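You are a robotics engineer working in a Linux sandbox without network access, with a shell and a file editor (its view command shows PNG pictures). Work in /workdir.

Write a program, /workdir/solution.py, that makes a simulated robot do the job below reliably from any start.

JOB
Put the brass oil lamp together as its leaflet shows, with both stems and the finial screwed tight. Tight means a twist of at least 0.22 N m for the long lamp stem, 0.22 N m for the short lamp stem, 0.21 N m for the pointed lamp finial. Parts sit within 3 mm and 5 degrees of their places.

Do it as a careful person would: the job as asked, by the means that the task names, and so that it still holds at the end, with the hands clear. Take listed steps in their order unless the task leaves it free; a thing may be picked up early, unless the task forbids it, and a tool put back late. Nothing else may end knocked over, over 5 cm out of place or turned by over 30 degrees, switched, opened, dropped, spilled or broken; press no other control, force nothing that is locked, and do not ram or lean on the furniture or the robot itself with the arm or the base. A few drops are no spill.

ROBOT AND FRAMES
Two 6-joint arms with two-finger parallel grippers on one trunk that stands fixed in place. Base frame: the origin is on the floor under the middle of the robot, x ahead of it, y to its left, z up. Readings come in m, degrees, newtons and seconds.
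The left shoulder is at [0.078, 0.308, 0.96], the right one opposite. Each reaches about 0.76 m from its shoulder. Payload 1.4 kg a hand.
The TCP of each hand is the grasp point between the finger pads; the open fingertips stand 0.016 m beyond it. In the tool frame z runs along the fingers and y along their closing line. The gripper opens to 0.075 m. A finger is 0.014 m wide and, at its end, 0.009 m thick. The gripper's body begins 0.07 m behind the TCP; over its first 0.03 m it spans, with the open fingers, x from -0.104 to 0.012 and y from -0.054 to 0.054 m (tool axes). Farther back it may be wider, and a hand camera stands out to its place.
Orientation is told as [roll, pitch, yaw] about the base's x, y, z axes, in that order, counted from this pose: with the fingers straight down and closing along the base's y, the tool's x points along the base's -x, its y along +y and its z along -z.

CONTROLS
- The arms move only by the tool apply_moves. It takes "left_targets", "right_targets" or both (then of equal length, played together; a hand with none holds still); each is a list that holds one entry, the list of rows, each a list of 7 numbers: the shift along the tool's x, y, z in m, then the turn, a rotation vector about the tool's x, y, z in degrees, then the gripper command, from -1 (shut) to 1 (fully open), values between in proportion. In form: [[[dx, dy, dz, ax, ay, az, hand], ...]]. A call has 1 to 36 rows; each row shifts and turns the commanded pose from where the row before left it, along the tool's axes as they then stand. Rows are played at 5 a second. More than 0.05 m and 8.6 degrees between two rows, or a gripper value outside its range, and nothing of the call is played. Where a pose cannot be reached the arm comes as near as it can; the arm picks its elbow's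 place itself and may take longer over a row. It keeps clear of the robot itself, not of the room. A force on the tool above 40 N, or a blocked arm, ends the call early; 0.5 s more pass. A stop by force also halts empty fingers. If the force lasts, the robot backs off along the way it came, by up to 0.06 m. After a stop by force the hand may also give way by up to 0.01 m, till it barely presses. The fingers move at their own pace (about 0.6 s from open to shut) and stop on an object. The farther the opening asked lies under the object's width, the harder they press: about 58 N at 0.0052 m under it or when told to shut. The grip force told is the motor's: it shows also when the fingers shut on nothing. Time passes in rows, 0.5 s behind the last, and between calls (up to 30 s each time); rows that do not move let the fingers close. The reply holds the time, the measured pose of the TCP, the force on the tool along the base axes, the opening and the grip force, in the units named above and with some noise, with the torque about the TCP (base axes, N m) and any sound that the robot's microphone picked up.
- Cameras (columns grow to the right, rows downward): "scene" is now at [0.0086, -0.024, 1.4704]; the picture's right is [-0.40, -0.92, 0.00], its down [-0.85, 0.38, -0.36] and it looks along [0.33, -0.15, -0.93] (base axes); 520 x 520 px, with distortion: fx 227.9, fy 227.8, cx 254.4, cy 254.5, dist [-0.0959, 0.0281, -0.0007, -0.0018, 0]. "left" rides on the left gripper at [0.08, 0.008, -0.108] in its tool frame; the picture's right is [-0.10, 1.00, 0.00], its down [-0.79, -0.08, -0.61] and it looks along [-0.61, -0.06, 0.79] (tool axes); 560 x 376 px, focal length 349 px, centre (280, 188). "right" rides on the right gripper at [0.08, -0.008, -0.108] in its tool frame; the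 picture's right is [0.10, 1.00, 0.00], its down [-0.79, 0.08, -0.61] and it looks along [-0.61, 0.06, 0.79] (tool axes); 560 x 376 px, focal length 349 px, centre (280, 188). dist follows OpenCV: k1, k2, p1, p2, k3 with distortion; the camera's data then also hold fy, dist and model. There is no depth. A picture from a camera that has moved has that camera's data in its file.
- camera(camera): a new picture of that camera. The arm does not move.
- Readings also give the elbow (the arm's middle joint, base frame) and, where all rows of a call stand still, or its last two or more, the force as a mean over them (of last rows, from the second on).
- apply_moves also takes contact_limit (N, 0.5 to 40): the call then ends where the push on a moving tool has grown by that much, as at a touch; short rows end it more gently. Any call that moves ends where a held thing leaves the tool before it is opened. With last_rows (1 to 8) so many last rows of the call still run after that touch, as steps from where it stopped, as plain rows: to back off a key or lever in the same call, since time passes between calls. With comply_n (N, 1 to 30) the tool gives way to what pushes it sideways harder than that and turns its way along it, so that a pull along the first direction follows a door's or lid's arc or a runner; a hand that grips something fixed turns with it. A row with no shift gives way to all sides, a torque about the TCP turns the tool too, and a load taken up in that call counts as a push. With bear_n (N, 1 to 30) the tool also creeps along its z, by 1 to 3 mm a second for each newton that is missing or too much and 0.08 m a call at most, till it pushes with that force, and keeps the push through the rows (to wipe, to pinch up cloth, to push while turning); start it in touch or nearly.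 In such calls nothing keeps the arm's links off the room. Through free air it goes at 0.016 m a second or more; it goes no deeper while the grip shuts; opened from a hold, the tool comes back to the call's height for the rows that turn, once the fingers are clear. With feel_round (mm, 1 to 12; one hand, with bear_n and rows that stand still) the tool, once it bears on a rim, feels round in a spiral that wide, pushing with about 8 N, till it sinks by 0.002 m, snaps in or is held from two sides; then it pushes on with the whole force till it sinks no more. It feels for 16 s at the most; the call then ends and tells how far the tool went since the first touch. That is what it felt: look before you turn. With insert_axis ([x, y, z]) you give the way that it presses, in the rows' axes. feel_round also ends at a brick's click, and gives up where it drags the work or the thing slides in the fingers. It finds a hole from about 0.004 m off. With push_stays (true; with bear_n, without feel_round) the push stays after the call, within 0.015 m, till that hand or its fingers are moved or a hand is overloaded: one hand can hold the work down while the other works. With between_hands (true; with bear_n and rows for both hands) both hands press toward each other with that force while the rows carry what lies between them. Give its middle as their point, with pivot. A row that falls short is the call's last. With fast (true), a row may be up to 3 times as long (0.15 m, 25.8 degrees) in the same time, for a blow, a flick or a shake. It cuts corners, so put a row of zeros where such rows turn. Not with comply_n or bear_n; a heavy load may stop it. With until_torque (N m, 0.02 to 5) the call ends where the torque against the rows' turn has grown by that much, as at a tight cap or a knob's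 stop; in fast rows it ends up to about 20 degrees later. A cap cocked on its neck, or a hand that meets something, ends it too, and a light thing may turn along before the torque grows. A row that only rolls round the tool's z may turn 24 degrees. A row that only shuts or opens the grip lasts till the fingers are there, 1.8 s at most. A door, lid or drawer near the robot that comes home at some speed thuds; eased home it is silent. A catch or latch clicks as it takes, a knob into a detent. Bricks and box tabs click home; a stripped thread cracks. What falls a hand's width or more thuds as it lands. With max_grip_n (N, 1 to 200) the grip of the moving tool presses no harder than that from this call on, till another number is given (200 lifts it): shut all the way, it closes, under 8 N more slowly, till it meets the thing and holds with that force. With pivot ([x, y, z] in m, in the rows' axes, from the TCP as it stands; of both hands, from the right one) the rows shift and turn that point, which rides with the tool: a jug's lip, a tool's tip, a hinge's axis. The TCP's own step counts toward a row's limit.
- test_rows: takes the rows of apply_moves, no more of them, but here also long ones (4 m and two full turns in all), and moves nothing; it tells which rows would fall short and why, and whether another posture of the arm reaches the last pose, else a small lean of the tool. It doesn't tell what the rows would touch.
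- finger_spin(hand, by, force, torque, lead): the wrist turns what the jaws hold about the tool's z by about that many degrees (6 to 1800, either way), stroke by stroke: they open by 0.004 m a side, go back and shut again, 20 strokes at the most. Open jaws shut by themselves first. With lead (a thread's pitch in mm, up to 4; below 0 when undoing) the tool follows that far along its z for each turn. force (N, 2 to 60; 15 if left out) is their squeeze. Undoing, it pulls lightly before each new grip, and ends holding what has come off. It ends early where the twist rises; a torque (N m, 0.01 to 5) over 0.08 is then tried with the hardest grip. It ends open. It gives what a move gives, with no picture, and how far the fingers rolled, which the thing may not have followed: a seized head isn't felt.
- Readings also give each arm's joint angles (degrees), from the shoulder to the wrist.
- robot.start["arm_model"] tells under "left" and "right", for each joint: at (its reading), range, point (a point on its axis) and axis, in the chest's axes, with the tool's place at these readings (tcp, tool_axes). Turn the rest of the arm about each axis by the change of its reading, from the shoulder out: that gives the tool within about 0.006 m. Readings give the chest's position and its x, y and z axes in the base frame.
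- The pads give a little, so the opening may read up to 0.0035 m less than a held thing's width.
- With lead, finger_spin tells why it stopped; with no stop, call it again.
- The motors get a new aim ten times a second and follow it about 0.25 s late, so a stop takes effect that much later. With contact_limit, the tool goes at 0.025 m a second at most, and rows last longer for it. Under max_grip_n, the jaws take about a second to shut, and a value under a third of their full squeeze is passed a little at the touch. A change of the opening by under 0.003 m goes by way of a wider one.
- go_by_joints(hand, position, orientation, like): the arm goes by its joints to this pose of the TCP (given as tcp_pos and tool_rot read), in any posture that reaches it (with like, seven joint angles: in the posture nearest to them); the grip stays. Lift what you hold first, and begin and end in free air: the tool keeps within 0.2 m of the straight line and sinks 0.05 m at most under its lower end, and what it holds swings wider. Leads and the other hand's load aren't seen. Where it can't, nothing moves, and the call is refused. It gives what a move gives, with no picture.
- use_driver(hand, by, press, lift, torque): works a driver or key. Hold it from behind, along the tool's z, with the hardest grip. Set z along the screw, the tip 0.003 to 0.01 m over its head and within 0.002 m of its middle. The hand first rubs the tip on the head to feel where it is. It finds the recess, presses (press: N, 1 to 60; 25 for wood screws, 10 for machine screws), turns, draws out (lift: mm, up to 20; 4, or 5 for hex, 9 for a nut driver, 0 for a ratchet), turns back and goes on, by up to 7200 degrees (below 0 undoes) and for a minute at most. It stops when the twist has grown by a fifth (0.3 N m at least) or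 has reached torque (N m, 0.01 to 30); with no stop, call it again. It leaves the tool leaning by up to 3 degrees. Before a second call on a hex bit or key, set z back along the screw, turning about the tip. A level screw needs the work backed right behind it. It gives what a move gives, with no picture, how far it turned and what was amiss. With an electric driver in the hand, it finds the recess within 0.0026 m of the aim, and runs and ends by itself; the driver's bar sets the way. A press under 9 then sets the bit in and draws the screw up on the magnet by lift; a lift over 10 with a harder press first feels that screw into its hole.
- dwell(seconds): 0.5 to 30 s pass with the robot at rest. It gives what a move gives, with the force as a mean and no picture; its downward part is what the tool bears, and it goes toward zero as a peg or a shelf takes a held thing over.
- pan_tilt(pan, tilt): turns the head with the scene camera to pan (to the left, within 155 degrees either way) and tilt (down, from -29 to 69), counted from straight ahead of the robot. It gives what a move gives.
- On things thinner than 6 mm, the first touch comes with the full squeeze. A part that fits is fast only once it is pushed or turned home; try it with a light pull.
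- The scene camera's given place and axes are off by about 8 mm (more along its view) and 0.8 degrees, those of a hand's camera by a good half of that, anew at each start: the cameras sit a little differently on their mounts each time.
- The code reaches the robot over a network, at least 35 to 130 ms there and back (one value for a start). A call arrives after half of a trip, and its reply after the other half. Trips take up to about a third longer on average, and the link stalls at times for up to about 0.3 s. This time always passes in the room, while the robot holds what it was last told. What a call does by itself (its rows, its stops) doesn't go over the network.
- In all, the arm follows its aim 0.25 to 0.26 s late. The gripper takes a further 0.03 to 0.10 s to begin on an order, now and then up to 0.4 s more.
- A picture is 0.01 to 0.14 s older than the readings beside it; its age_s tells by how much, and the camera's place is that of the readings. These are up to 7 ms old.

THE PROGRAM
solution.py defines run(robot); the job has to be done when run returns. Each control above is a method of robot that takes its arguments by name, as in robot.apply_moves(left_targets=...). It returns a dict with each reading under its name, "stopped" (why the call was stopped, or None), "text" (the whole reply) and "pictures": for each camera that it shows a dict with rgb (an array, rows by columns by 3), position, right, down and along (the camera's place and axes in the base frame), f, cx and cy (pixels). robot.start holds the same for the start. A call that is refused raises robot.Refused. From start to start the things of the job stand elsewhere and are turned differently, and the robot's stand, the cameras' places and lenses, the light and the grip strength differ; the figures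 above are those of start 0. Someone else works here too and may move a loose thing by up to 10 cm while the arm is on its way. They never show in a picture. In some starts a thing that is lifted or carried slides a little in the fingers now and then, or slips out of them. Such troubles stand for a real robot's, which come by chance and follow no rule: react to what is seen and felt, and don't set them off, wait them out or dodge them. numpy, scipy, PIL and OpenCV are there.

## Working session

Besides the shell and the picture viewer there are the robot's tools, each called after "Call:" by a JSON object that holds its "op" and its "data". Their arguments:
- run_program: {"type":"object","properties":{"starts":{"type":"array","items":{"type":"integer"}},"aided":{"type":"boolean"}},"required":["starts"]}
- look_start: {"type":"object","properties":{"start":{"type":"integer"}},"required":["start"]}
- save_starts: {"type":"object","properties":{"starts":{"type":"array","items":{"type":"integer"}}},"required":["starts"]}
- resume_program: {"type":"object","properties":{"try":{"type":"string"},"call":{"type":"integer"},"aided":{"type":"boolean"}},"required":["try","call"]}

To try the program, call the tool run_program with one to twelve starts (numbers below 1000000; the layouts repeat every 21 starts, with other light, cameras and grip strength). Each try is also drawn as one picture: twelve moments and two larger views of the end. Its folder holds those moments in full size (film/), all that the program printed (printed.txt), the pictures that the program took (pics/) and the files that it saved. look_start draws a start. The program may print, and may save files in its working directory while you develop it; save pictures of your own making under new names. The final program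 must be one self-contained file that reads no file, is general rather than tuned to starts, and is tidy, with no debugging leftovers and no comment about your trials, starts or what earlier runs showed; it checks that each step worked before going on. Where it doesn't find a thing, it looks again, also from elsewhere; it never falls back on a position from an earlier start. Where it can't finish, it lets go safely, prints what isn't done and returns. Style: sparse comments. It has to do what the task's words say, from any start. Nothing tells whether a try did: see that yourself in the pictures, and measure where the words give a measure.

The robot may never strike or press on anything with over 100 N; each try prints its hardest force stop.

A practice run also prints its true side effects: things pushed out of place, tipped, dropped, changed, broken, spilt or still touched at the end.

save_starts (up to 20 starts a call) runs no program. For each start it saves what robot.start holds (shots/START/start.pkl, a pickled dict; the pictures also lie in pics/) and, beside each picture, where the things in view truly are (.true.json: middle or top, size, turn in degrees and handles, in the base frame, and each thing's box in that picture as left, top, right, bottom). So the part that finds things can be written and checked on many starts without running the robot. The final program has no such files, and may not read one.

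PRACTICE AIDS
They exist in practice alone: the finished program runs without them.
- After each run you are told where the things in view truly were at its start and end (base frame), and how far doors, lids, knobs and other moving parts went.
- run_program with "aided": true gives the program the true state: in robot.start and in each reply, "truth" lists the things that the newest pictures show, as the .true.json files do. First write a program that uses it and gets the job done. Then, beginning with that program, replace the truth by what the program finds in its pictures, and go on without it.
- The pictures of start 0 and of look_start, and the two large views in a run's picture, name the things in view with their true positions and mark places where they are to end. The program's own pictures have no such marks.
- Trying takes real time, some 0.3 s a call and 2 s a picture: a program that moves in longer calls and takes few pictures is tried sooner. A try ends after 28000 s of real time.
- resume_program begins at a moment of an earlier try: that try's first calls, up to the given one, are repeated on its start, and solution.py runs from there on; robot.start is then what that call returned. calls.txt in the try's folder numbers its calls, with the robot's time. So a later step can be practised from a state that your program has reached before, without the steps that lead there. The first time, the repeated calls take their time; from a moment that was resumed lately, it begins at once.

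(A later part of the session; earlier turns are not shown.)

```bash
cd /workdir/dev && sed -n 1,480p job.py
```

```text
from hands import *

LEANS, YAWS = np.meshgrid(np.arange(20, 61, 5), np.arange(-85, 86, 5), indexing='ij')
LYING_GRASPS = np.array(np.meshgrid(np.arange(-20, 21, 10), np.arange(40, 141, 10), [0, 180])).reshape(3, -1)
STANDOFF, JAW_ROOM = 0.09, 0.02
CARRY_GRIP, SCREW_GRIP = 60, 28
FINGERTIP = FINGER[2] * [1, 0, 1]


def open_width(part):
    return min(FULL_OPENING, part.shape.width + JAW_ROOM)


def hold(body, yaw, lean, roll=0):
    """The tool pose that takes a part; the lean counts from its axis and the heading round it."""
    shy = 0.003 if body.upright else 0.0075
    return body.at(body.shape.grip) - shy * toward(yaw) @ body.axes.T, body.axes @ attitude(yaw, lean, roll)


def best_of(ease, cost):
    """The flat index of the choice that is possible, roomy and cheap."""
    return np.argmax(ease + 10 * (ease > 0) - cost)


class Job:
    def __init__(self, robot):
        self.robot, estimate = robot, Estimate()
        self.arms = {name: Arm(robot, name, estimate) for name in ('left', 'right')}
        self.sight = Sight(robot, estimate, self.arms)
        self.room = Room(self.sight)
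        self.parts, self.foot = self.sight.parts, self.sight.parts[0]
        self.random = np.random.default_rng(0)

    # Finding things

    def get_bearings(self):
        sight = self.sight
        for name, arm in self.arms.items():
            arm.camera_fitted = sight.fit_fingers(sight.prepare(View(self.robot.start['pictures'][name]), name))
            arm.drive(arm.spaced([arm.aim, arm.solve(*arm.home)[0]]))
        for pan in (0, -35, 35, None):
            view = sight.take('scene')
            if sight.first_sight(view):
                break
            if pan is None:
                raise Trouble('the foot and the drip dish are not to be seen')
            self.robot.pan_tilt(pan=pan, tilt=65)
        self.survey(self.nearer_first(self.parts[1].body())[0])
        sight.map_table(view)
        tell(self, *self.parts); say('leaflet', (sight.off_leaflet.depth < 0).sum(), sight.sides.round(2).tolist(), sight.walls * 1000, 'table', (sight.on_table.depth > 0).sum())  #dev

    def nearer_first(self, body):
        return sorted(self.arms.values(), key=lambda arm: np.linalg.norm(body.base - arm.chain.base))

    def viewpoints(self, arm, spots, margin):
        """Free poses, picked at random, in which the hand's camera faces one of the spots."""
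        n = 400
        spots = spots[self.random.integers(len(spots), size=n)]
        yaw, lean, roll, back = self.random.uniform([-55, 0, -20, 0.08], [55, 45, 20, 0.24], (n, 4)).T
        R = attitude(heading((spots - arm.chain.base).T) + yaw, lean, roll)
        p = spots - R @ arm.mount[1][:, 2] * back[:, None] + R @ arm.mount[1][:, 1] * 0.05
        joints, slack = arm.solve(p, R)
        ok = (slack > 6) & (self.room.gaps(arm, joints, FULL_OPENING) > margin) & ((p + R @ arm.mount[0])[:, 0] > 0.18)
        return joints[ok]

    def survey(self, arm):
        """Looks at the parts from many sides, which tells how the arm truly stands."""
        self.clear_for(arm)
        visited = []
        for k in range(8):
            spots = np.array([part.body().base for part in self.parts if part.found])
            if not len(spots):
                raise Trouble('the parts are out of sight')
            choices = self.viewpoints(arm, 0.6 * spots + 0.4 * spots.mean(axis=0), 0.09 if k < 2 else 0.05)
            if not len(choices):
                continue
            novelty = np.min([np.linalg.norm((choices - joints) * [2, 1, 1, 1, 1, 1], axis=1) for joints in visited]
                             or [-np.abs(choices[:, 4])], axis=0)
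            visited.append(choices[novelty.argmax()])
            self.look_from(arm, visited[-1])
        arm.calibrated = True

    def look_from(self, arm, joints):
        with suppress(NoWay):
            self.room.go(arm, *arm.truly(joints)[:2])
        return self.sight.look(arm.name)

    def park(self, arm):
        if np.linalg.norm(arm.pose()[0] - arm.home[0]) > 0.03:
            self.room.go(arm, *arm.home)

    def clear_for(self, arm):
        for other in self.arms.values():
            if other is not arm:
                self.park(other)

    def use(self, arm):
        self.clear_for(arm)
        if not arm.calibrated:
            self.survey(arm)

    def look_near(self, spots, margin):
        """Points a hand's camera at one of the spots."""
        for arm in self.ready_first():
            for joints in self.viewpoints(arm, spots, margin)[:1]:
                self.use(arm)
                return self.look_from(arm, joints)

    def find(self, *needed):
        """Makes sure that the parts' places are known, looking from elsewhere if need be."""
        self.sight.look('scene')
        for attempt in range(13):
            lost = [part for part in (needed if attempt else self.parts) if not part.found]
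            if not lost:
                return
            self.sight.toppled |= attempt > 1
            if attempt % 3 == 0:
                self.clear_for(None)
                if attempt:
                    self.robot.pan_tilt(pan=heading(self.foot.body().base) + (20, 0, -20)[attempt // 3 % 3], tilt=65)
                self.sight.look('scene')
            else:
                around = lost[0] if lost[0].parent and attempt % 3 == 1 else self.foot
                self.look_near(around.body().base + self.random.normal(0, 0.07, (50, 3)) * [1, 1, 0], 0.1)
        if lost := [part.shape.name for part in needed if not part.found]:
            raise Lost('cannot find the ' + ' and the '.join(lost))

    # Planning

    def ease(self, arm, part, p, R, shifts, opening=None, **options):
        """How much room an arm has at poses and their shifts: 0 is just enough, 1 is plenty."""
        ease = 1
        for shift in shifts:
            joints, slack = arm.solve(p + shift, R)
            gap = self.room.gaps(arm, joints, open_width(part) if opening is None else opening, part, load=False, **options)
            ease = np.minimum(ease, np.minimum((slack - 1.5) / 12, (gap - 0.003) / 0.012))
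        return ease

    def seat_height(self, part):
        return sum(shape.seat for shape in LEAFLET_ORDER[:self.parts.index(part)])

    def tip_height(self, part):
        return max(self.seat_height(other) + other.shape.height for other in self.parts[:self.parts.index(part)])

    def on_lamp(self, part, height):
        lamp = self.foot.body()
        return Body(part.shape, lamp.at(height), lamp.axis)

    def height(self, part):
        lamp = self.foot.body()
        return (part.body().base - lamp.base) @ lamp.axis

    def mounting_leans(self, arm, part):
        """For each lean, the room that the arm has to bring a part onto the lamp."""
        body = self.on_lamp(part, self.seat_height(part))
        p, R = hold(body, heading(body.base - arm.chain.base) + YAWS, LEANS)
        rise = self.tip_height(part) - self.seat_height(part) + 0.015
        ease = self.ease(arm, part, p, R, (0, rise * UP, -0.05 * R[..., 2]), without=[part])
        return np.where(LEANS > part.shape.lean, -1, ease - np.abs(YAWS) / 200).max(axis=1, keepdims=True)

    def grasp(self, arm, part, body, limit=1, **options):
        """The best way to take a part that rests as this body, and the room that it leaves."""
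        if body.upright:
            ways = heading(body.base - arm.chain.base) + YAWS, LEANS
            cost = np.abs(YAWS) / 150 + np.abs(LEANS - 27) / 50
        else:
            yaw, lean, roll = ways = LYING_GRASPS
            cost = np.abs(yaw) / 50 + lean / 25 + roll / 150
        p, R = hold(body, *ways)
        shifts = 0, 0.03 * UP, -0.04 * R[..., 2], -STANDOFF * R[..., 2]
        ease = np.minimum(limit, self.ease(arm, part, p, R, shifts, **options))
        best = best_of(ease, cost)
        return [values.flat[best] for values in ways], ease.flat[best]

    def free_spots(self, part, radius, near, avoid):
        """Places on the bare table with room round them, the nearest first."""
        spots = Plan.points(self.sight.table)[::5, ::5].reshape(-1, 3)
        room = np.min([self.sight.on_bare(spots), self.sight.on_table(spots) - 0.02]
                      + [distance.cdist(spots[:, :2], other.body().skin()[:, :2]).min(axis=1) - 0.025
                         - 0.13 * (other is avoid) for other in self.parts if other.parent and other is not part], axis=0)
        spots = spots[(room > radius) & (spots[:, 0] > 0.27)]
        return spots[np.argsort(np.linalg.norm(spots - near, axis=1))]

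    # Handling

    def see(self, arm, part, least=0.55):
        """Looks at a part on the table or the lamp, which has to be where it was."""
        before = part.body()
        (self.foot if part.parent is self.foot else part).loosen([0.002, 0.002, 0], [0, 0, 3 * (not before.upright)])
        share = self.sight.look(arm.name).get(part, 0)
        body = part.body()
        if not part.found or np.linalg.norm(body.base - before.base) > 0.02 or angle(body.axis, before.axis) > 15:
            raise Trouble(f'the {part.shape.name} has been moved')
        if share < least:
            part.known = part.mounted or part is self.foot
            raise Trouble(f'the {part.shape.name} does not look as it should')

    def reach(self, arm, part, *way):
        """Brings the open fingers round a part."""
        p, R = hold(part.body(), *way)
        self.room.go(arm, p - STANDOFF * R[:, 2], R)
        arm.jaws(open_width(part))
        self.see(arm, part)
        p, R = hold(part.body(), *way)
        arm.line(p - 0.035 * R[:, 2], R)
        self.see(arm, part)
        arm.nudge(*hold(part.body(), *way))
        self.see(arm, part, 0.4)
        arm.settle(*hold(part.body(), *way), 0.0015)

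    def pinch(self, arm, part, force):
        arm.jaws(0, force)
        state(self, 'shut', arm)  #dev
        if abs(arm.opening - part.shape.width + 0.001) > 0.006:
            raise Trouble(f'the fingers did not close on the {part.shape.name}')

    def pick(self, arm, part, *way):
        say('pick', part.shape.name, arm.name, round(way[0] - part.body().upright * heading(part.body().base - arm.chain.base)), way[1:])  #dev
        self.reach(arm, part, *way)
        self.pinch(arm, part, CARRY_GRIP)
        body, (p, R) = part.body(), arm.pose()
        body.base += R[:, 1] * ((p - body.at(part.shape.grip)) @ R[:, 1])
        part.put(arm, body, 0.0007, 0.7)
        arm.held = part
        in_hand(self, arm)  #dev
        arm.line(p + (0.035 if body.upright else 0.01 + part.shape.grip) * UP, R)
        self.check_load(arm)

    def check_load(self, arm):
        """Sees how the held part sits in the fingers now; returns what else is seen."""
        part = arm.held
        part.loosen(0.0005, 0.7)
        seen = self.sight.look(arm.name)
        in_hand(self, arm)  #dev
        if arm.opening < 0.01 or seen.get(part, 0) < 0.5:
            raise Trouble(f'the {part.shape.name} has slipped')
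        return seen

    def carrying(self, arm, body, yaw, tilt=0):
        """The tool pose that holds its load as this body, turned to a heading round it and tilted that way."""
        load, (p, R) = arm.held.body(), arm.pose()
        T = body.axes @ attitude(yaw, tilt) @ TOOL_DOWN @ frame(load.axis, np.cross(R[:, 1], load.axis)).T
        return body.base + T @ (p - load.base), T @ R

    def carrying_way(self, arm, body, rise, wobble=0):
        """The best heading and tilt to set the load down as this body from above, or None."""
        yaw, tilt = np.meshgrid(np.arange(-180, 180, 5), np.unique(np.linspace(-wobble, wobble, 5)))
        p, R = self.carrying(arm, body, yaw, tilt)
        ease = self.ease(arm, arm.held, p, R, (0, rise * UP, -0.05 * R[..., 2]))
        best = best_of(ease, np.abs(arm.solve(p, R)[0][..., 4:]).sum(axis=-1) / 2.3 + np.abs(tilt) / 12)
        return (yaw.flat[best], tilt.flat[best]) if ease.flat[best] > 0 else None

    def let_go(self, arm, rest=None):
        """Leaves the load on the lamp, or resting on the table as the given body."""
        part, arm.held = arm.held, None
        height = self.height(part) if part.shape.tight else self.seat_height(part)
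        if rest:
            self.sight.stand(part, rest, 0.004)
        else:
            part.put(self.foot, self.on_lamp(part, height), [0.0005, 0.0005, 0.003], 0.5)
        arm.jaws(open_width(part))
        self.back_off(arm)

    def back_off(self, arm, by=0.06):
        p, R = arm.aimed()
        arm.line(p - by * R[:, 2], R)

    def resting_place(self, arm, avoid):
        """Where and how to stand the load, or else to lay it so that it can be stood up from there."""
        part, shape, here = arm.held, arm.held.shape, arm.pose()[0]
        for spot in self.free_spots(part, shape.radius, here, avoid)[:300]:
            body = shape.resting(spot)
            if (way := self.carrying_way(arm, body, 0.03, shape.wobble)) and self.access(part, body) > 0.3:
                return body, way
        handy = np.where((LYING_GRASPS[1] <= 60) & (LYING_GRASPS[2] == 0), 1, -1)
        for spot in self.free_spots(part, 0.7 * shape.height, here, avoid)[:90:3]:
            for body in (shape.resting(spot, axis) for axis in shape.rests[1::2]):
                if (way := self.carrying_way(arm, body, 0.03)) and self.grasp(arm, part, body, handy)[1] > 0.1:
                    return body, way
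        raise Lost(f'there is no place to put the {shape.name} down')

    def put_down(self, arm, avoid=None):
        """Sets the load on a free spot, well away from a part to avoid."""
        for _ in range(4):
            body, way = self.resting_place(arm, avoid)
            say('put down', body.base * 1000, body.axis, way)  #dev
            p, R = self.carrying(arm, body, *way)
            self.room.go(arm, p + 0.028 * UP, R)
            self.check_load(arm)
            if angle(self.carrying(arm, body, *way)[1][:, 2], R[:, 2]) < 10:
                break
        p, R = self.carrying(arm, body, *way)
        arm.nudge(p + 0.014 * UP, R)
        self.check_load(arm)
        p, R = self.carrying(arm, body, *way)
        arm.nudge(p + 0.01 * UP, R)
        arm.line(p - 0.003 * UP, R, 0.002, contact_limit=8)
        state(self, 'set down', arm)  #dev
        body.base[:2] = arm.held.body().base[:2]
        self.let_go(arm, body)

    # Mounting

    def watch_lamp(self, arm):
        before = self.foot.body().base
        self.foot.loosen([0.001, 0.001, 0])
        seen = self.check_load(arm)
        if not any(part.whole is self.foot for part in seen):
            self.sight.look('scene')
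        if not self.foot.found:
            raise Trouble('the lamp is out of sight')
        return np.linalg.norm(self.foot.body().base - before) < 0.01

    def hover(self, arm, part):
        """Holds a part just over the stud; returns the tool's heading."""
        tip, seat = self.tip_height(part), self.seat_height(part)
        for _ in range(3):
            if not (way := self.carrying_way(arm, self.on_lamp(part, seat), tip - seat + 0.02)):
                break
            yaw = way[0]
            self.room.go(arm, *self.carrying(arm, self.on_lamp(part, tip + 0.02), yaw))
            if self.watch_lamp(arm):
                self.sight.look('scene')
                return yaw
        raise Trouble(f'cannot bring the {part.shape.name} over the lamp')

    def tap(self, arm, part, yaw):
        """Tries spot after spot with a light touch, till the part's hole has taken the stud."""
        tip, miss = self.tip_height(part), np.zeros(3)
        for above in (0.012, 0.007):
            arm.nudge(*self.carrying(arm, self.on_lamp(part, tip + above), yaw))
        for n in range(45):
            spot = self.on_lamp(part, tip + 0.002)
            spot.base += 0.0004 * np.sqrt(n) * toward(137.5 * n)
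            p, R = self.carrying(arm, spot, yaw)
            above = [[*arm.aimed()[0][:2], p[2] + 0.006]] + [p - miss + rise * UP for rise in (0.007, 0.004, 0.0015, 0)]
            arm.through(above, R)
            miss += 0.4 * (part.body().base - spot.base)
            if n % 4 == 0 and not self.watch_lamp(arm):
                raise Trouble('the lamp has been moved')
            a = (part.body().base - self.foot.body().at(tip)) @ frame(UP, toward(yaw)) * 1000  #dev
            arm.sink(self.height(part) - tip + 0.004)
            say('   TAP', a, (part.body().base - self.foot.body().at(tip)) @ frame(UP, toward(yaw)) * 1000, arm.reading['force'])  #dev
            if self.height(part) < tip - 0.0025:
                arm.sink(0.0035)
                self.watch_lamp(arm)
                say('   IN?', (part.body().base - self.foot.body().at(tip)) @ frame(UP, toward(yaw)) * 1000, arm.reading['force'], true_of(self, part))  #dev
                if self.height(part) < tip - 0.0033:
                    return
        raise Trouble(f'the {part.shape.name} does not go on the stud')

    def thread(self, arm, part):
        """Lowers the held part over the stud, onto its seat or the start of its thread."""
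        yaw = self.hover(arm, part)
        self.tap(arm, part, yaw)
        goal = self.tip_height(part) - 0.009 if part.shape.tight else self.seat_height(part) - 0.002
        for _ in range(1 if part.shape.tight else 3):
            if self.height(part) > goal + 0.004:
                arm.line(*self.carrying(arm, self.on_lamp(part, goal), yaw), 0.003, contact_limit=12)
                state(self, 'seated h %.1f' % ((self.height(part) - self.seat_height(part)) * 1000), arm)  #dev
        self.let_go(arm)

    def stroke(self, arm, part):
        """The lean and the first and last headings of the longest stroke round a part on the lamp."""
        body = part.body()
        yaws = heading(body.base - arm.chain.base) + YAWS
        p, R = hold(body, yaws, LEANS)
        ok = (self.ease(arm, part, p, R, [0]) > 0.4) & (np.abs(YAWS) <= 65)
        ok &= self.ease(arm, part, p, R, [-STANDOFF * R[..., 2]]) > 0
        runs = [(lean, *row[where][[-1, 0]]) for lean, row, line in zip(LEANS[:, 0], yaws, ok)
                for where, in ndimage.find_objects(ndimage.label(line)[0])]
        return max(runs, key=lambda run: run[1] - run[2] - abs(run[0] - 35), default=(0, 0, 0))

    def swing(self, arm, part, lean, start, end, step, sink=0.0, **options):
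        """Turns the tool round a part's axis."""
        s = np.linspace(0, 1, int(abs(end - start) / step) + 2)[1:]
        p, R = hold(part.body(), start + s * (end - start), lean)
        return arm.drive(arm.solve(p - sink * s[:, None] * UP, R)[0], **options)

    def tighten(self, arm, part, lean, yaw, last):
        """Turns a part in small steps, weighing the twist beyond the arm's own friction; tells whether it is tight."""
        def twist(by):
            arm.drive(arm.solve(*hold(part.body(), np.full(3, yaw - by), lean))[0])
            return arm.reading['moment'][2]

        friction = np.mean([twist(by) for by in (2, 4, 6)][1:])
        self.pinch(arm, part, CARRY_GRIP)
        twists = [0]
        while 6 + 2 * len(twists) < min(52, yaw - last) and np.mean(twists[-2:]) < part.shape.tight + 0.17:
            twists.append(twist(6 + 2 * len(twists)) - friction)
        say('   TWIST %.2f' % friction, np.round(twists, 2).tolist(), true_of(self, part), true_of(self, self.foot))  #dev
        arm.jaws(open_width(part))
        return np.mean(twists[-2:]) > part.shape.tight + 0.1

    def screw(self, part):
        """Turns a part down its thread, stroke by stroke, till it is tight."""
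        strokes = {arm: self.stroke(arm, part) for arm in self.arms.values()}
        arm = max(strokes, key=lambda arm: strokes[arm][1] - strokes[arm][2] + 60 * arm.calibrated)
        self.use(arm)
        lean, first, last = self.stroke(arm, part)
        say('screw', arm.name, lean, first, last)  #dev
        if first - last < 40:
            raise Trouble(f'there is no room to turn the {part.shape.name}')
        self.reach(arm, part, first, lean)
        turned = 0
        while turned < 3600:
            self.pinch(arm, part, SCREW_GRIP)
            snug = self.swing(arm, part, lean, first, last, 6, 0.001, until_torque=part.shape.tight)
            snug |= arm.reading['moment'][2] > 0.25
            turned += first - last
            state(self, 'turned %d' % turned, arm)  #dev
            arm.jaws(open_width(part))
            if snug:
                start = min(first, (first + last) / 2 + 25)
                self.take_up(arm, part, lean, start)
                if self.tighten(arm, part, lean, start, last):
                    return self.back_off(arm)
            self.take_up(arm, part, lean, first)
        raise Trouble(f'the {part.shape.name} does not come tight')

    def take_up(self, arm, part, lean, yaw):
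        """Brings the open fingers round a part on the lamp to a new heading."""
        arm.lead = np.zeros(6)
        self.swing(arm, part, lean, yaw + (heading(arm.aimed()[1][:, 2]) - yaw + 180) % 360 - 180, yaw, 7)
        part.loosen([0.0002, 0.0002, 0.001], 0.2)
        self.see(arm, part, 0.4)
        say('   h %.1f' % ((self.height(part) - self.seat_height(part)) * 1000), true_of(self, part), true_of(self, self.foot))  #dev
        arm.settle(*hold(part.body(), yaw, lean), 0.0015)

    # Getting at things

    def ready_first(self):
        return sorted(self.arms.values(), key=lambda arm: not arm.calibrated)

    def access(self, part, body, **options):
        """The most room that an arm has to take a part standing as this body and mount it."""
        return max(self.grasp(arm, part, body, self.mounting_leans(arm, part), **options)[1]
                   for arm in self.arms.values())

    def take(self, part, to_mount):
        """Picks a part up, if an arm can; returns that arm."""
        for arm in self.ready_first():
            for _ in range(2):
                way, ease = self.grasp(arm, part, part.body(), self.mounting_leans(arm, part) if to_mount else 1)
                if ease <= 0:
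                    break
                self.use(arm)
            else:
                self.pick(arm, part, *way)
                return arm

    def towing(self, arm, part):
        """A tool pose with a fingertip inside a dish's rim, and the shift that draws the dish within reach."""
        body, (radius, height) = part.body(), part.shape.ledge
        inward = heading(arm.chain.base - body.base)
        roll = np.array([0, 30, -30, 60, -60])[:, None, None]
        R = attitude(inward + 180 + YAWS[:, ::2], LEANS[:, ::2], roll)
        others = [other.body() for other in self.parts if other.parent and other is not part]
        for length in (0.03, 0.045, 0.06, 0.08, 0.1, 0.13):
            for way in toward(inward + np.array([0, 20, -20, 40, -40, 60, -60])):
                p, end = body.at(height) + radius * way - R @ FINGERTIP, Body(part.shape, body.base + length * way)
                shifts = 0, length * way, 0.03 * UP, length * way + 0.03 * UP
                ease = self.ease(arm, part, p, R, [shift + 0.004 * UP for shift in shifts], 0, without=[part])
                swept = np.vstack([end.skin() - s * length * way for s in (0, 0.3, 0.6)])
                if (ease.max() > 0 and min(other.gap(swept).min() for other in others) > 0.006
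                        and self.sight.on_table(end.base) > part.shape.radius
                        and self.access(part, end, without=[part]) > 0.25):
                    best = np.unravel_index(best_of(ease, (np.abs(YAWS[:, ::2]) + np.abs(roll)) / 150), ease.shape)
                    return p[best], R[best], length * way

    def tow(self, arm, part):
        """Draws a dish nearer, if the arm can."""
        if not self.towing(arm, part):
            return False
        self.use(arm)
        p, R, shift = self.towing(arm, part)
        say('tow', p * 1000, shift * 1000, heading(R[:, 2]), angle(R[:, 2], -UP))  #dev
        before = part.body().base
        arm.jaws(0, 10)
        self.room.go(arm, p + 0.034 * UP, R)
```

```bash
cd /workdir/dev && sed -n 480,600p job.py; cat devlog.py devrun.py; cat track.py
```

```text
        self.room.go(arm, p + 0.034 * UP, R)
        self.see(arm, part, 0.4)
        arm.nudge(p + part.body().base - before + 0.015 * UP, R)
        self.see(arm, part, 0.4)
        p = p + part.body().base - before
        arm.settle(p + 0.005 * UP, R, 0.0015)
        arm.line(p - 0.003 * UP, R, 0.002)
        state(self, 'pressed', arm)  #dev
        arm.through(p - 0.003 * UP + np.linspace(0, 1, 20)[1:, None] * (shift + 0.006 * unit(shift)), R)
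        state(self, 'towed', arm)  #dev
        arm.line(p + shift + 0.034 * UP, R)
        self.sight.stand(part, Body(part.shape, before + shift), 0.015)
        self.sight.look(arm.name)
        tell(self, part)  #dev
        return True

    def make_way(self, part):
        """Moves a part that cannot be taken as it stands, or what is in its way."""
        loose = [other for other in self.parts[1:] if other.parent is self.sight.top and other is not part]
        blocking = [other for other in loose if any(self.grasp(arm, part, part.body(), without=[other])[1] > 0.2
                                                    for arm in self.arms.values())]
        for other in [part] + blocking:
            self.find(other)
            if not other.body().upright:
                for _ in range(2):
                    other.loosen([0.003, 0.003, 0], [0, 0, 5])
                    self.look_near(other.body().at(other.shape.middle)[None], 0.04)
                self.find(other)
                tell(self, other)  #dev
            if arm := self.take(other, False):
                return self.put_down(arm, None if other is part else part)
        if not (part.shape.ledge and any(self.tow(arm, part) for arm in self.ready_first())):
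            raise Lost(f'the {part.shape.name} is out of reach')

    def fetch(self, part):
        """Picks a part up with an arm that can mount it; returns that arm."""
        for _ in range(6):
            if part.body().upright and (arm := self.take(part, True)):
                return arm
            self.make_way(part)
            self.find(part)
        raise Trouble(f'cannot get at the {part.shape.name}')

    def check_seat(self, part):
        arm = min(self.arms.values(), key=lambda arm: np.linalg.norm(arm.pose()[0] - part.body().base))
        part.loosen([0.0002, 0.0002, 0.002])
        self.see(arm, part)
        say('   seat %.1f' % ((self.height(part) - self.seat_height(part)) * 1000))  #dev
        if abs(self.height(part) - self.seat_height(part)) > 0.0025:
            raise Trouble(f'the {part.shape.name} is not on its seat')
        part.mounted = True

    def unload(self, arm):
        """Puts the load away, or notes that it is gone."""
        part, (p, R) = arm.held, arm.pose()
        arm.drive([arm.aim] * 8)
        tip, height = self.tip_height(part), self.height(part)
        at_stud = np.linalg.norm(part.body().base - self.foot.body().at(height)) < 0.01 and height < tip + 0.01
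        if arm.opening < 0.01:
            arm.held, self.sight.toppled = None, True
            if at_stud:
                part.put(self.foot, self.on_lamp(part, self.seat_height(part) + 0.005 * (part.shape.tight > 0)), 0.004, 1)
            else:
                self.sight.stand(part, part.shape.resting(np.r_[part.body().base[:2], self.sight.table]), 0.1)
                part.known = False
            return
        if at_stud:
            arm.line(p + (tip + 0.02 - height) * UP, R, 0.004)
        self.put_down(arm)

    def recover(self):
        """Gets the hands empty and out of the way."""
        for arm in self.arms.values():
            arm.lead = np.zeros(6)
            if arm.held:
                self.unload(arm)
            if arm.grip < 0:
                arm.jaws(min(FULL_OPENING, max(arm.opening + JAW_ROOM, 0.055)))
            if self.room.gaps(arm, arm.joints, arm.opening) < 0.015:
                self.back_off(arm)

    def mount(self, part):
        for attempt in range(10):
            try:
                if attempt:
                    self.recover()
                self.find(self.foot, part)
                if part.parent is not self.foot:
                    self.thread(self.fetch(part), part)
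                if part.shape.tight:
                    self.screw(part)
                return self.check_seat(part)
            except Lost:
                raise
            except Trouble as trouble:
                say('TROUBLE', trouble); print('trouble:', part.shape.name, str(trouble)[:70])  #dev
                last = trouble
        raise last

    def build(self):
        self.get_bearings()
        for part in self.parts[1:]:
            checkpoint(self, part.shape.name.split()[0])  #dev
            self.mount(part)
        self.clear_for(None)
import pickle, os, time, traceback, sys, types
np.set_printoptions(precision=1, suppress=True, linewidth=200)
TRUE = {'lamp foot':0,'round drip dish':1,'long lamp stem':2,'ribbed lamp bead':3,'short lamp stem':4,'spouted oil dish':5,'pointed lamp finial':6}
LOGF = open('log.txt', 'w')
def say(*a):
    print(*a, file=LOGF, flush=True)
class Recorder:
    def __init__(self, robot):
        self.r, self.start, self.Refused, self.n, self.truth, self.last = robot, robot.start, robot.Refused, 0, {}, robot.start
        self.calls = []
    def __getattr__(self, k):
        f = getattr(self.r, k)
        def call(**kw):
            r = f(**kw); self.n += 1; self.last = r
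            for t in r.get('truth') or []:
                if t['name'] in TRUE:
                    old = self.truth.get(TRUE[t['name']]); self.truth[TRUE[t['name']]] = t
                    if old and np.linalg.norm(np.subtract(old['centre'], t['centre'])) > 0.008 and old['foot_top_z'][0] < 0.732 and t['foot_top_z'][0] < 0.732:
                        say('  [%d] TRUE MOVE' % self.n, t['name'], old['centre'], t['centre'], t['tilt'])
            self.calls.append((k, kw, {a: b for a, b in r.items() if a not in ('pictures', 'truth')}, dict(self.truth)))
            if r.get('stopped'): say('  [%d] %s stopped: %s' % (self.n, k, r['stopped'][:150]))
            tx = r.get('text', '')
            for line in tx.split('\n'):
                if any(w in line.lower() for w in ('sound', 'heard', 'thud', 'crack', 'click', 'short of', 'fell short')): say('  [%d] TEXT' % self.n, line[:200])
            return r
        return call
def draw(S, v, name):
    im = np.clip(v.rgb[:, :, ::-1] * 1.4, 0, 255).astype(np.uint8).copy()
    for part, (px, n, J) in S.outlines(v, [p for p in S.parts if p.found]).items():
        off, ok = v.edges(px, n, 3)
        for p, o, k in zip(px, off, ok):
            cv2.circle(im, (int(round(p[0])), int(round(p[1]))), 0, (0, 255, 0) if k and abs(o) < 0.8 else ((255, 255, 0) if k else (0, 0, 255)), -1)
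    cv2.imwrite(name + '.jpg', im, [cv2.IMWRITE_JPEG_QUALITY, 92])
def log_look(S, v, name, e0, R0, fresh):
    say('[%d] look' % S.robot.n, name, (v.eye - e0) * 1000, np.degrees(rotvec(v.R @ R0.T)), ' '.join('%s %.2f/%d' % (p.shape.name[:4], a, n) for p, (a, n) in v.support.items()), ['FRESH ' + p.shape.name for p in fresh] or '')
    draw(S, v, 'd%03d' % S.robot.n)
def state(J, tag, arm):
    r = arm.reading; p, R = arm.pose(); a, A = arm.aimed()
    say('[%d] %s t=%.0f' % (J.robot.n, tag, arm.reply['time_s']), 'tcp', p * 1000, 'aim-', (a - p) * 1000, np.degrees(rotvec(A @ R.T)), 'F', r['force'], 'M', r['moment'].tolist(), 'op %.1f' % (arm.opening * 1000), 'g', r['grasp_force'])
def true_of(J, part):
    t = J.robot.truth.get(J.parts.index(part))
    return t and (t['centre'], t['yaw'], t['tilt'])
def tell(J, *parts):
    for p in parts:
        b = p.body(); say('     ', b.shape.name, 'mid', b.at(b.shape.height / 2) * 1000, 'tilt', np.degrees(b.axis[:2]), p.known, 'true', true_of(J, p))
def in_hand(J, arm):
    b = arm.held.body(); p, R = arm.pose(); say('      in hand', (b.at(b.shape.grip) - p) @ R * 1000, 'lean %.1f side %.1f' % (np.degrees(np.arctan2(-(b.axis @ R)[0], -(b.axis @ R)[2])), np.degrees((b.axis @ R)[1])), 'op %.1f' % (arm.opening * 1000))
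def checkpoint(self, name):
    robot = self.robot; say('CHECKPOINT', name, robot.n)
    for o in (self, self.sight, *self.arms.values()): o.robot = None
    pickle.dump((robot.n, self), open(name + '.pkl', 'wb'))
    for o in (self, self.sight, *self.arms.values()): o.robot = robot
def load(robot, path):
    n, self = pickle.load(open(path, 'rb')); robot.n = n
    for o in (self, self.sight, *self.arms.values()): o.robot = robot
    return self
def main(robot):
    J = robot.job = Job(robot); J.build(); print('DONE t=%.0f' % J.arms['right'].reply['time_s'])
def run(robot):
    robot = Recorder(robot)
    m = sys.modules['sol'] = types.ModuleType('sol'); m.__dict__.update(globals())
    for c in list(globals().values()):
        if isinstance(c, type) and c.__module__ == __name__: c.__module__ = 'sol'
    try: main(robot)
    except Exception as e: say('EXC', repr(e), [(f.name, f.lineno) for f in traceback.extract_tb(e.__traceback__)]); print('EXC', repr(e)[:100]); 'job' in vars(robot) and checkpoint(robot.job, 'exc')
    pickle.dump(robot.calls, open('calls.pkl', 'wb'))
from motion import *

# The edge of one finger as its hand's camera sees it, from the outer base round the tip; y counts from the pad.
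FINGER = np.array([(9.6, 27.1, -69.5), (7.7, 6.6, -15.3), (6.7, 2.3, 13.2), (5.3, 0, 13.5), (-7.3, 0, 13),
                   (-44, 0, -40.7)]) / 1000
RAIL = np.array([(10, -80, -63), (10, 80, -63), (10, 80, -100), (10, -80, -100)]) / 1000
FINGER_BALLS = np.array([(3, 2.5, 11, 3.5), (-4, 2.5, 11, 3.5), (3, 3.5, 3, 4), (-7, 3.5, 3, 4), (2, 4.5, -7, 5),
                         (-12, 4.5, -7, 5), (1, 6, -18, 6), (-18, 6, -18, 6), (0, 9, -31, 9), (-26, 8, -31, 8),
                         (-2, 12, -48, 12), (-40, 11, -48, 11), (-2, 15, -63, 12), (-70, 12, -62, 12)]) / 1000
BODY_BALLS = np.array([(x, y, -80, 18) for x in (-88, -48, -5) for y in (-38, 0, 38)]
                      + [(-44, 0, z, 32) for z in (-115, -150, -185)]
                      + [(x, 0, -108, 10) for x in (10, 32, 54)]) / 1000
CAMERA_BALL = 0.019


class Estimate:
    """All that is uncertain, with its covariance."""

    def __init__(self):
        self.x, self.P = np.zeros(0), np.zeros((0, 0))

    def add(self, sigma):
        slot = np.arange(len(sigma)) + len(self.x)
        self.x, self.P = np.r_[self.x, np.zeros(len(slot))], np.pad(self.P, (0, len(slot)))
        self.reset(slot, sigma)
        return slot

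    def reset(self, slot, sigma):
        self.x[slot] = self.P[slot] = self.P[:, slot] = 0
        self.loosen(slot, sigma)

    def loosen(self, slot, sigma):
        self.P[slot, slot] += np.square(sigma)

    def step(self, prior, info, J, r, weight, scale):
        """Moves x so that the residuals r + J dx shrink, sparing outliers; returns the new information."""
        dx = np.zeros(len(self.x))
        for spread in (4, 2, 1, 1):
            w = weight / (1 + ((r + J @ dx) / (spread * scale)) ** 2)
            H = J.T @ (J * w[:, None]) + info
            dx = np.linalg.solve(H, -J.T @ (w * r) - info @ (self.x - prior))
        self.x = self.x + dx
        return H


def twists(point, axes):
    """Twists about the origin for shifts along the axes and turns about them through the point."""
    return np.block([[axes, np.cross(point, axes.T).T], [np.zeros((3, 3)), axes]])


class Frame:
    """An uncertain pose that rides on a parent."""

    def __init__(self, estimate):
        self.estimate, self.slot = estimate, estimate.add(np.ones(6))
        self.parent, self.origin, self.axes = None, np.zeros(3), np.eye(3)

    def carrier(self):
        if self.parent is None:
            return np.zeros(3), np.eye(3), np.zeros((6, len(self.estimate.x)))
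        return self.parent.state()

    def attach(self, parent, p, R, shift, tilt):
        self.parent = parent
        at, axes, _ = self.carrier()
        self.origin, self.axes = (p - at) @ axes, axes.T @ R
        self.estimate.reset(self.slot, np.r_[np.ones(3) * shift, np.ones(3) * np.radians(tilt)])

    def state(self):
        """Place, axes, and the twist that each number of the estimate gives them."""
        p, R, T = self.carrier()
        x = self.estimate.x[self.slot]
        p, R = p + R @ (self.origin + self.axes @ x[:3]), R @ self.axes
        T[:, self.slot] = twists(p, R)
        return p, R @ turn(x[3:]), T


class Part(Frame):
    """A part of the lamp; its frame lies where the fingers take it."""

    def __init__(self, estimate, shape):
        super().__init__(estimate)
        self.shape, self.axis, self.known, self.mounted = shape, UP, False, False

    def put(self, parent, body, shift, tilt):
        self.attach(parent, body.at(self.shape.grip), np.eye(3), shift, tilt)
        self.axis, self.known = body.axis, True

    def loosen(self, shift, tilt=0.0):
        self.estimate.loosen(self.slot, np.r_[np.ones(3) * shift, np.ones(3) * np.radians(tilt)])

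    def body(self):
        p, R, _ = self.state()
        return Body(self.shape, p - self.shape.grip * R @ self.axis, R @ self.axis)

    @property
    def whole(self):
        """The part that stands for all that is fixed together with this one."""
        return self.parent if self.mounted else self

    @property
    def found(self):
        return self.known and (self.parent.known if isinstance(self.parent, Part) else True)


class Limb:
    """An arm as it truly stands: its readings corrected for joint offsets, sag and the place of its stand."""

    SAG = np.radians([0, 0.03, 0.15, 0.22, 0.28, 0])

    def __init__(self, start, name, estimate):
        self.name, self.estimate = name, estimate
        model = start['arm_model'][name]
        self.chain = Chain(model, np.array(start['chest position']))
        self.offsets = estimate.add(np.radians([1.0, 1.0, 1.3, 2.5, 2.5, 3.5]))
        self.play = estimate.add(np.ones(6))
        self.sag = estimate.add(np.radians([0.001, 0.03, 0.06, 0.12, 0.15, 0.001]))
        self.stand = estimate.add([0.008, 0.006, 0.005, 0.008, 0.016, 0.0002])
        self.held, self.camera_fitted = None, False
        self.note(start)
        view = View(start['pictures'][name])
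        axes = Rotation.from_matrix(np.array(model['tool_axes']).T).as_matrix()
        self.mount = (view.eye - start[name + '_tcp_pos']) @ axes, axes.T @ view.R
        self.camera = Frame(estimate)
        p, R = self.pose()
        self.camera.attach(self, p + R @ self.mount[0], R @ self.mount[1], 0.005, 0.45)

    @property
    def payload(self):
        return 0.8 * self.held.shape.mass if self.held else 0.0

    def note(self, reply):
        self.reading = {key[len(self.name) + 1:]: np.array(value, float) for key, value in reply.items()
                        if key.startswith(self.name + '_')}
        self.opening = float(self.reading['opening'])
        R = Rotation.from_euler('xyz', self.reading['tool_rot'], degrees=True).as_matrix() @ TOOL_DOWN
        self.joints = self.chain.inverse(self.reading['tcp_pos'], R)[0]

    def note_view(self, view):
        R = view.R @ self.mount[1].T
        self.joints = self.chain.inverse(view.eye - R @ self.mount[0], R)[0]
        self.estimate.reset(self.play, np.radians([0.08, 0.06, 0.08] + [0.2 if self.held else 0.1] * 3))

    def errors(self, joints):
        x = self.estimate.x
        return x[self.offsets] + x[self.play] + (self.SAG + x[self.sag]) * self.chain.loads(joints, self.payload)

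    def truly(self, joints):
        """The true pose of the tool and the joints' places and axes, at these readings."""
        p, R, points, axes = self.chain.forward(joints + self.errors(joints))
        x, base = self.estimate.x[self.stand], self.chain.base
        tilt = turn(x[3:])
        return (p - base) @ tilt.T + base + x[:3], tilt @ R, (points - base) @ tilt.T + base + x[:3], axes @ tilt.T

    def pose(self):
        return self.truly(self.joints)[:2]

    def solve(self, p, R):
        """The readings at which the tool truly has this pose, and their least distance in degrees from a limit."""
        x, base = self.estimate.x[self.stand], self.chain.base
        tilt = turn(x[3:])
        joints, short = self.chain.inverse((p - base - x[:3]) @ tilt + base, tilt.T @ R)
        joints = joints - self.errors(joints - self.errors(joints))
        slack = np.degrees(np.minimum(joints - self.chain.low, self.chain.high - joints)).min(axis=-1)
        return joints, np.minimum(slack, np.minimum(-1000 * short, np.degrees(joints[..., 2]) - 10))

    def state(self):
        p, R, points, axes = self.truly(self.joints)
        T = np.zeros((6, len(self.estimate.x)))
        T[:, self.offsets] = T[:, self.play] = np.c_[np.cross(points, axes), axes].T
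        T[:, self.sag] = T[:, self.offsets] * self.chain.loads(self.joints, self.payload)
        T[:, self.stand] = twists(self.chain.base, np.eye(3))
        return p, R, T

    def balls(self, joints, opening):
        """Centres and radii of balls that fill the fingers, the gripper and the arm."""
        p, R, points, axes = self.truly(joints)
        finger = FINGER_BALLS + [0, opening / 2, 0, 0]
        eye = self.mount[0] + self.mount[1] @ (self.estimate.x[self.camera.slot[:3]] - [0, 0, 0.004])
        tool = np.vstack([finger, finger * [1, -1, 1, 1], BODY_BALLS, [*eye, CAMERA_BALL]])
        shoulder, elbow, knuckle, wrist = np.moveaxis(points[..., 1:5, :], -2, 0)
        motor = wrist + 0.065 * np.cross(unit(wrist - knuckle), axes[..., 1, :])
        crank = elbow + 0.058 * np.cross(unit(knuckle - elbow), axes[..., 1, :])
        links = np.stack([motor] + [knuckle + s * (crank - knuckle) for s in np.linspace(0, 1, 6)]
                         + [elbow + s * (shoulder - elbow) for s in (0, 0.25, 0.5)], axis=-2)
        centres = np.concatenate([p[..., None, :] + tool[:, :3] @ np.swapaxes(R, -1, -2), links], axis=-2)
        return centres, np.r_[tool[:, 3], [0.04] * 6, [0.05] * 4]

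    def fingers(self):
        p, R = self.pose()
        return [p + ((FINGER + [0, self.opening / 2, 0]) * [1, side, 1]) @ R.T for side in (-1, 1)]
```

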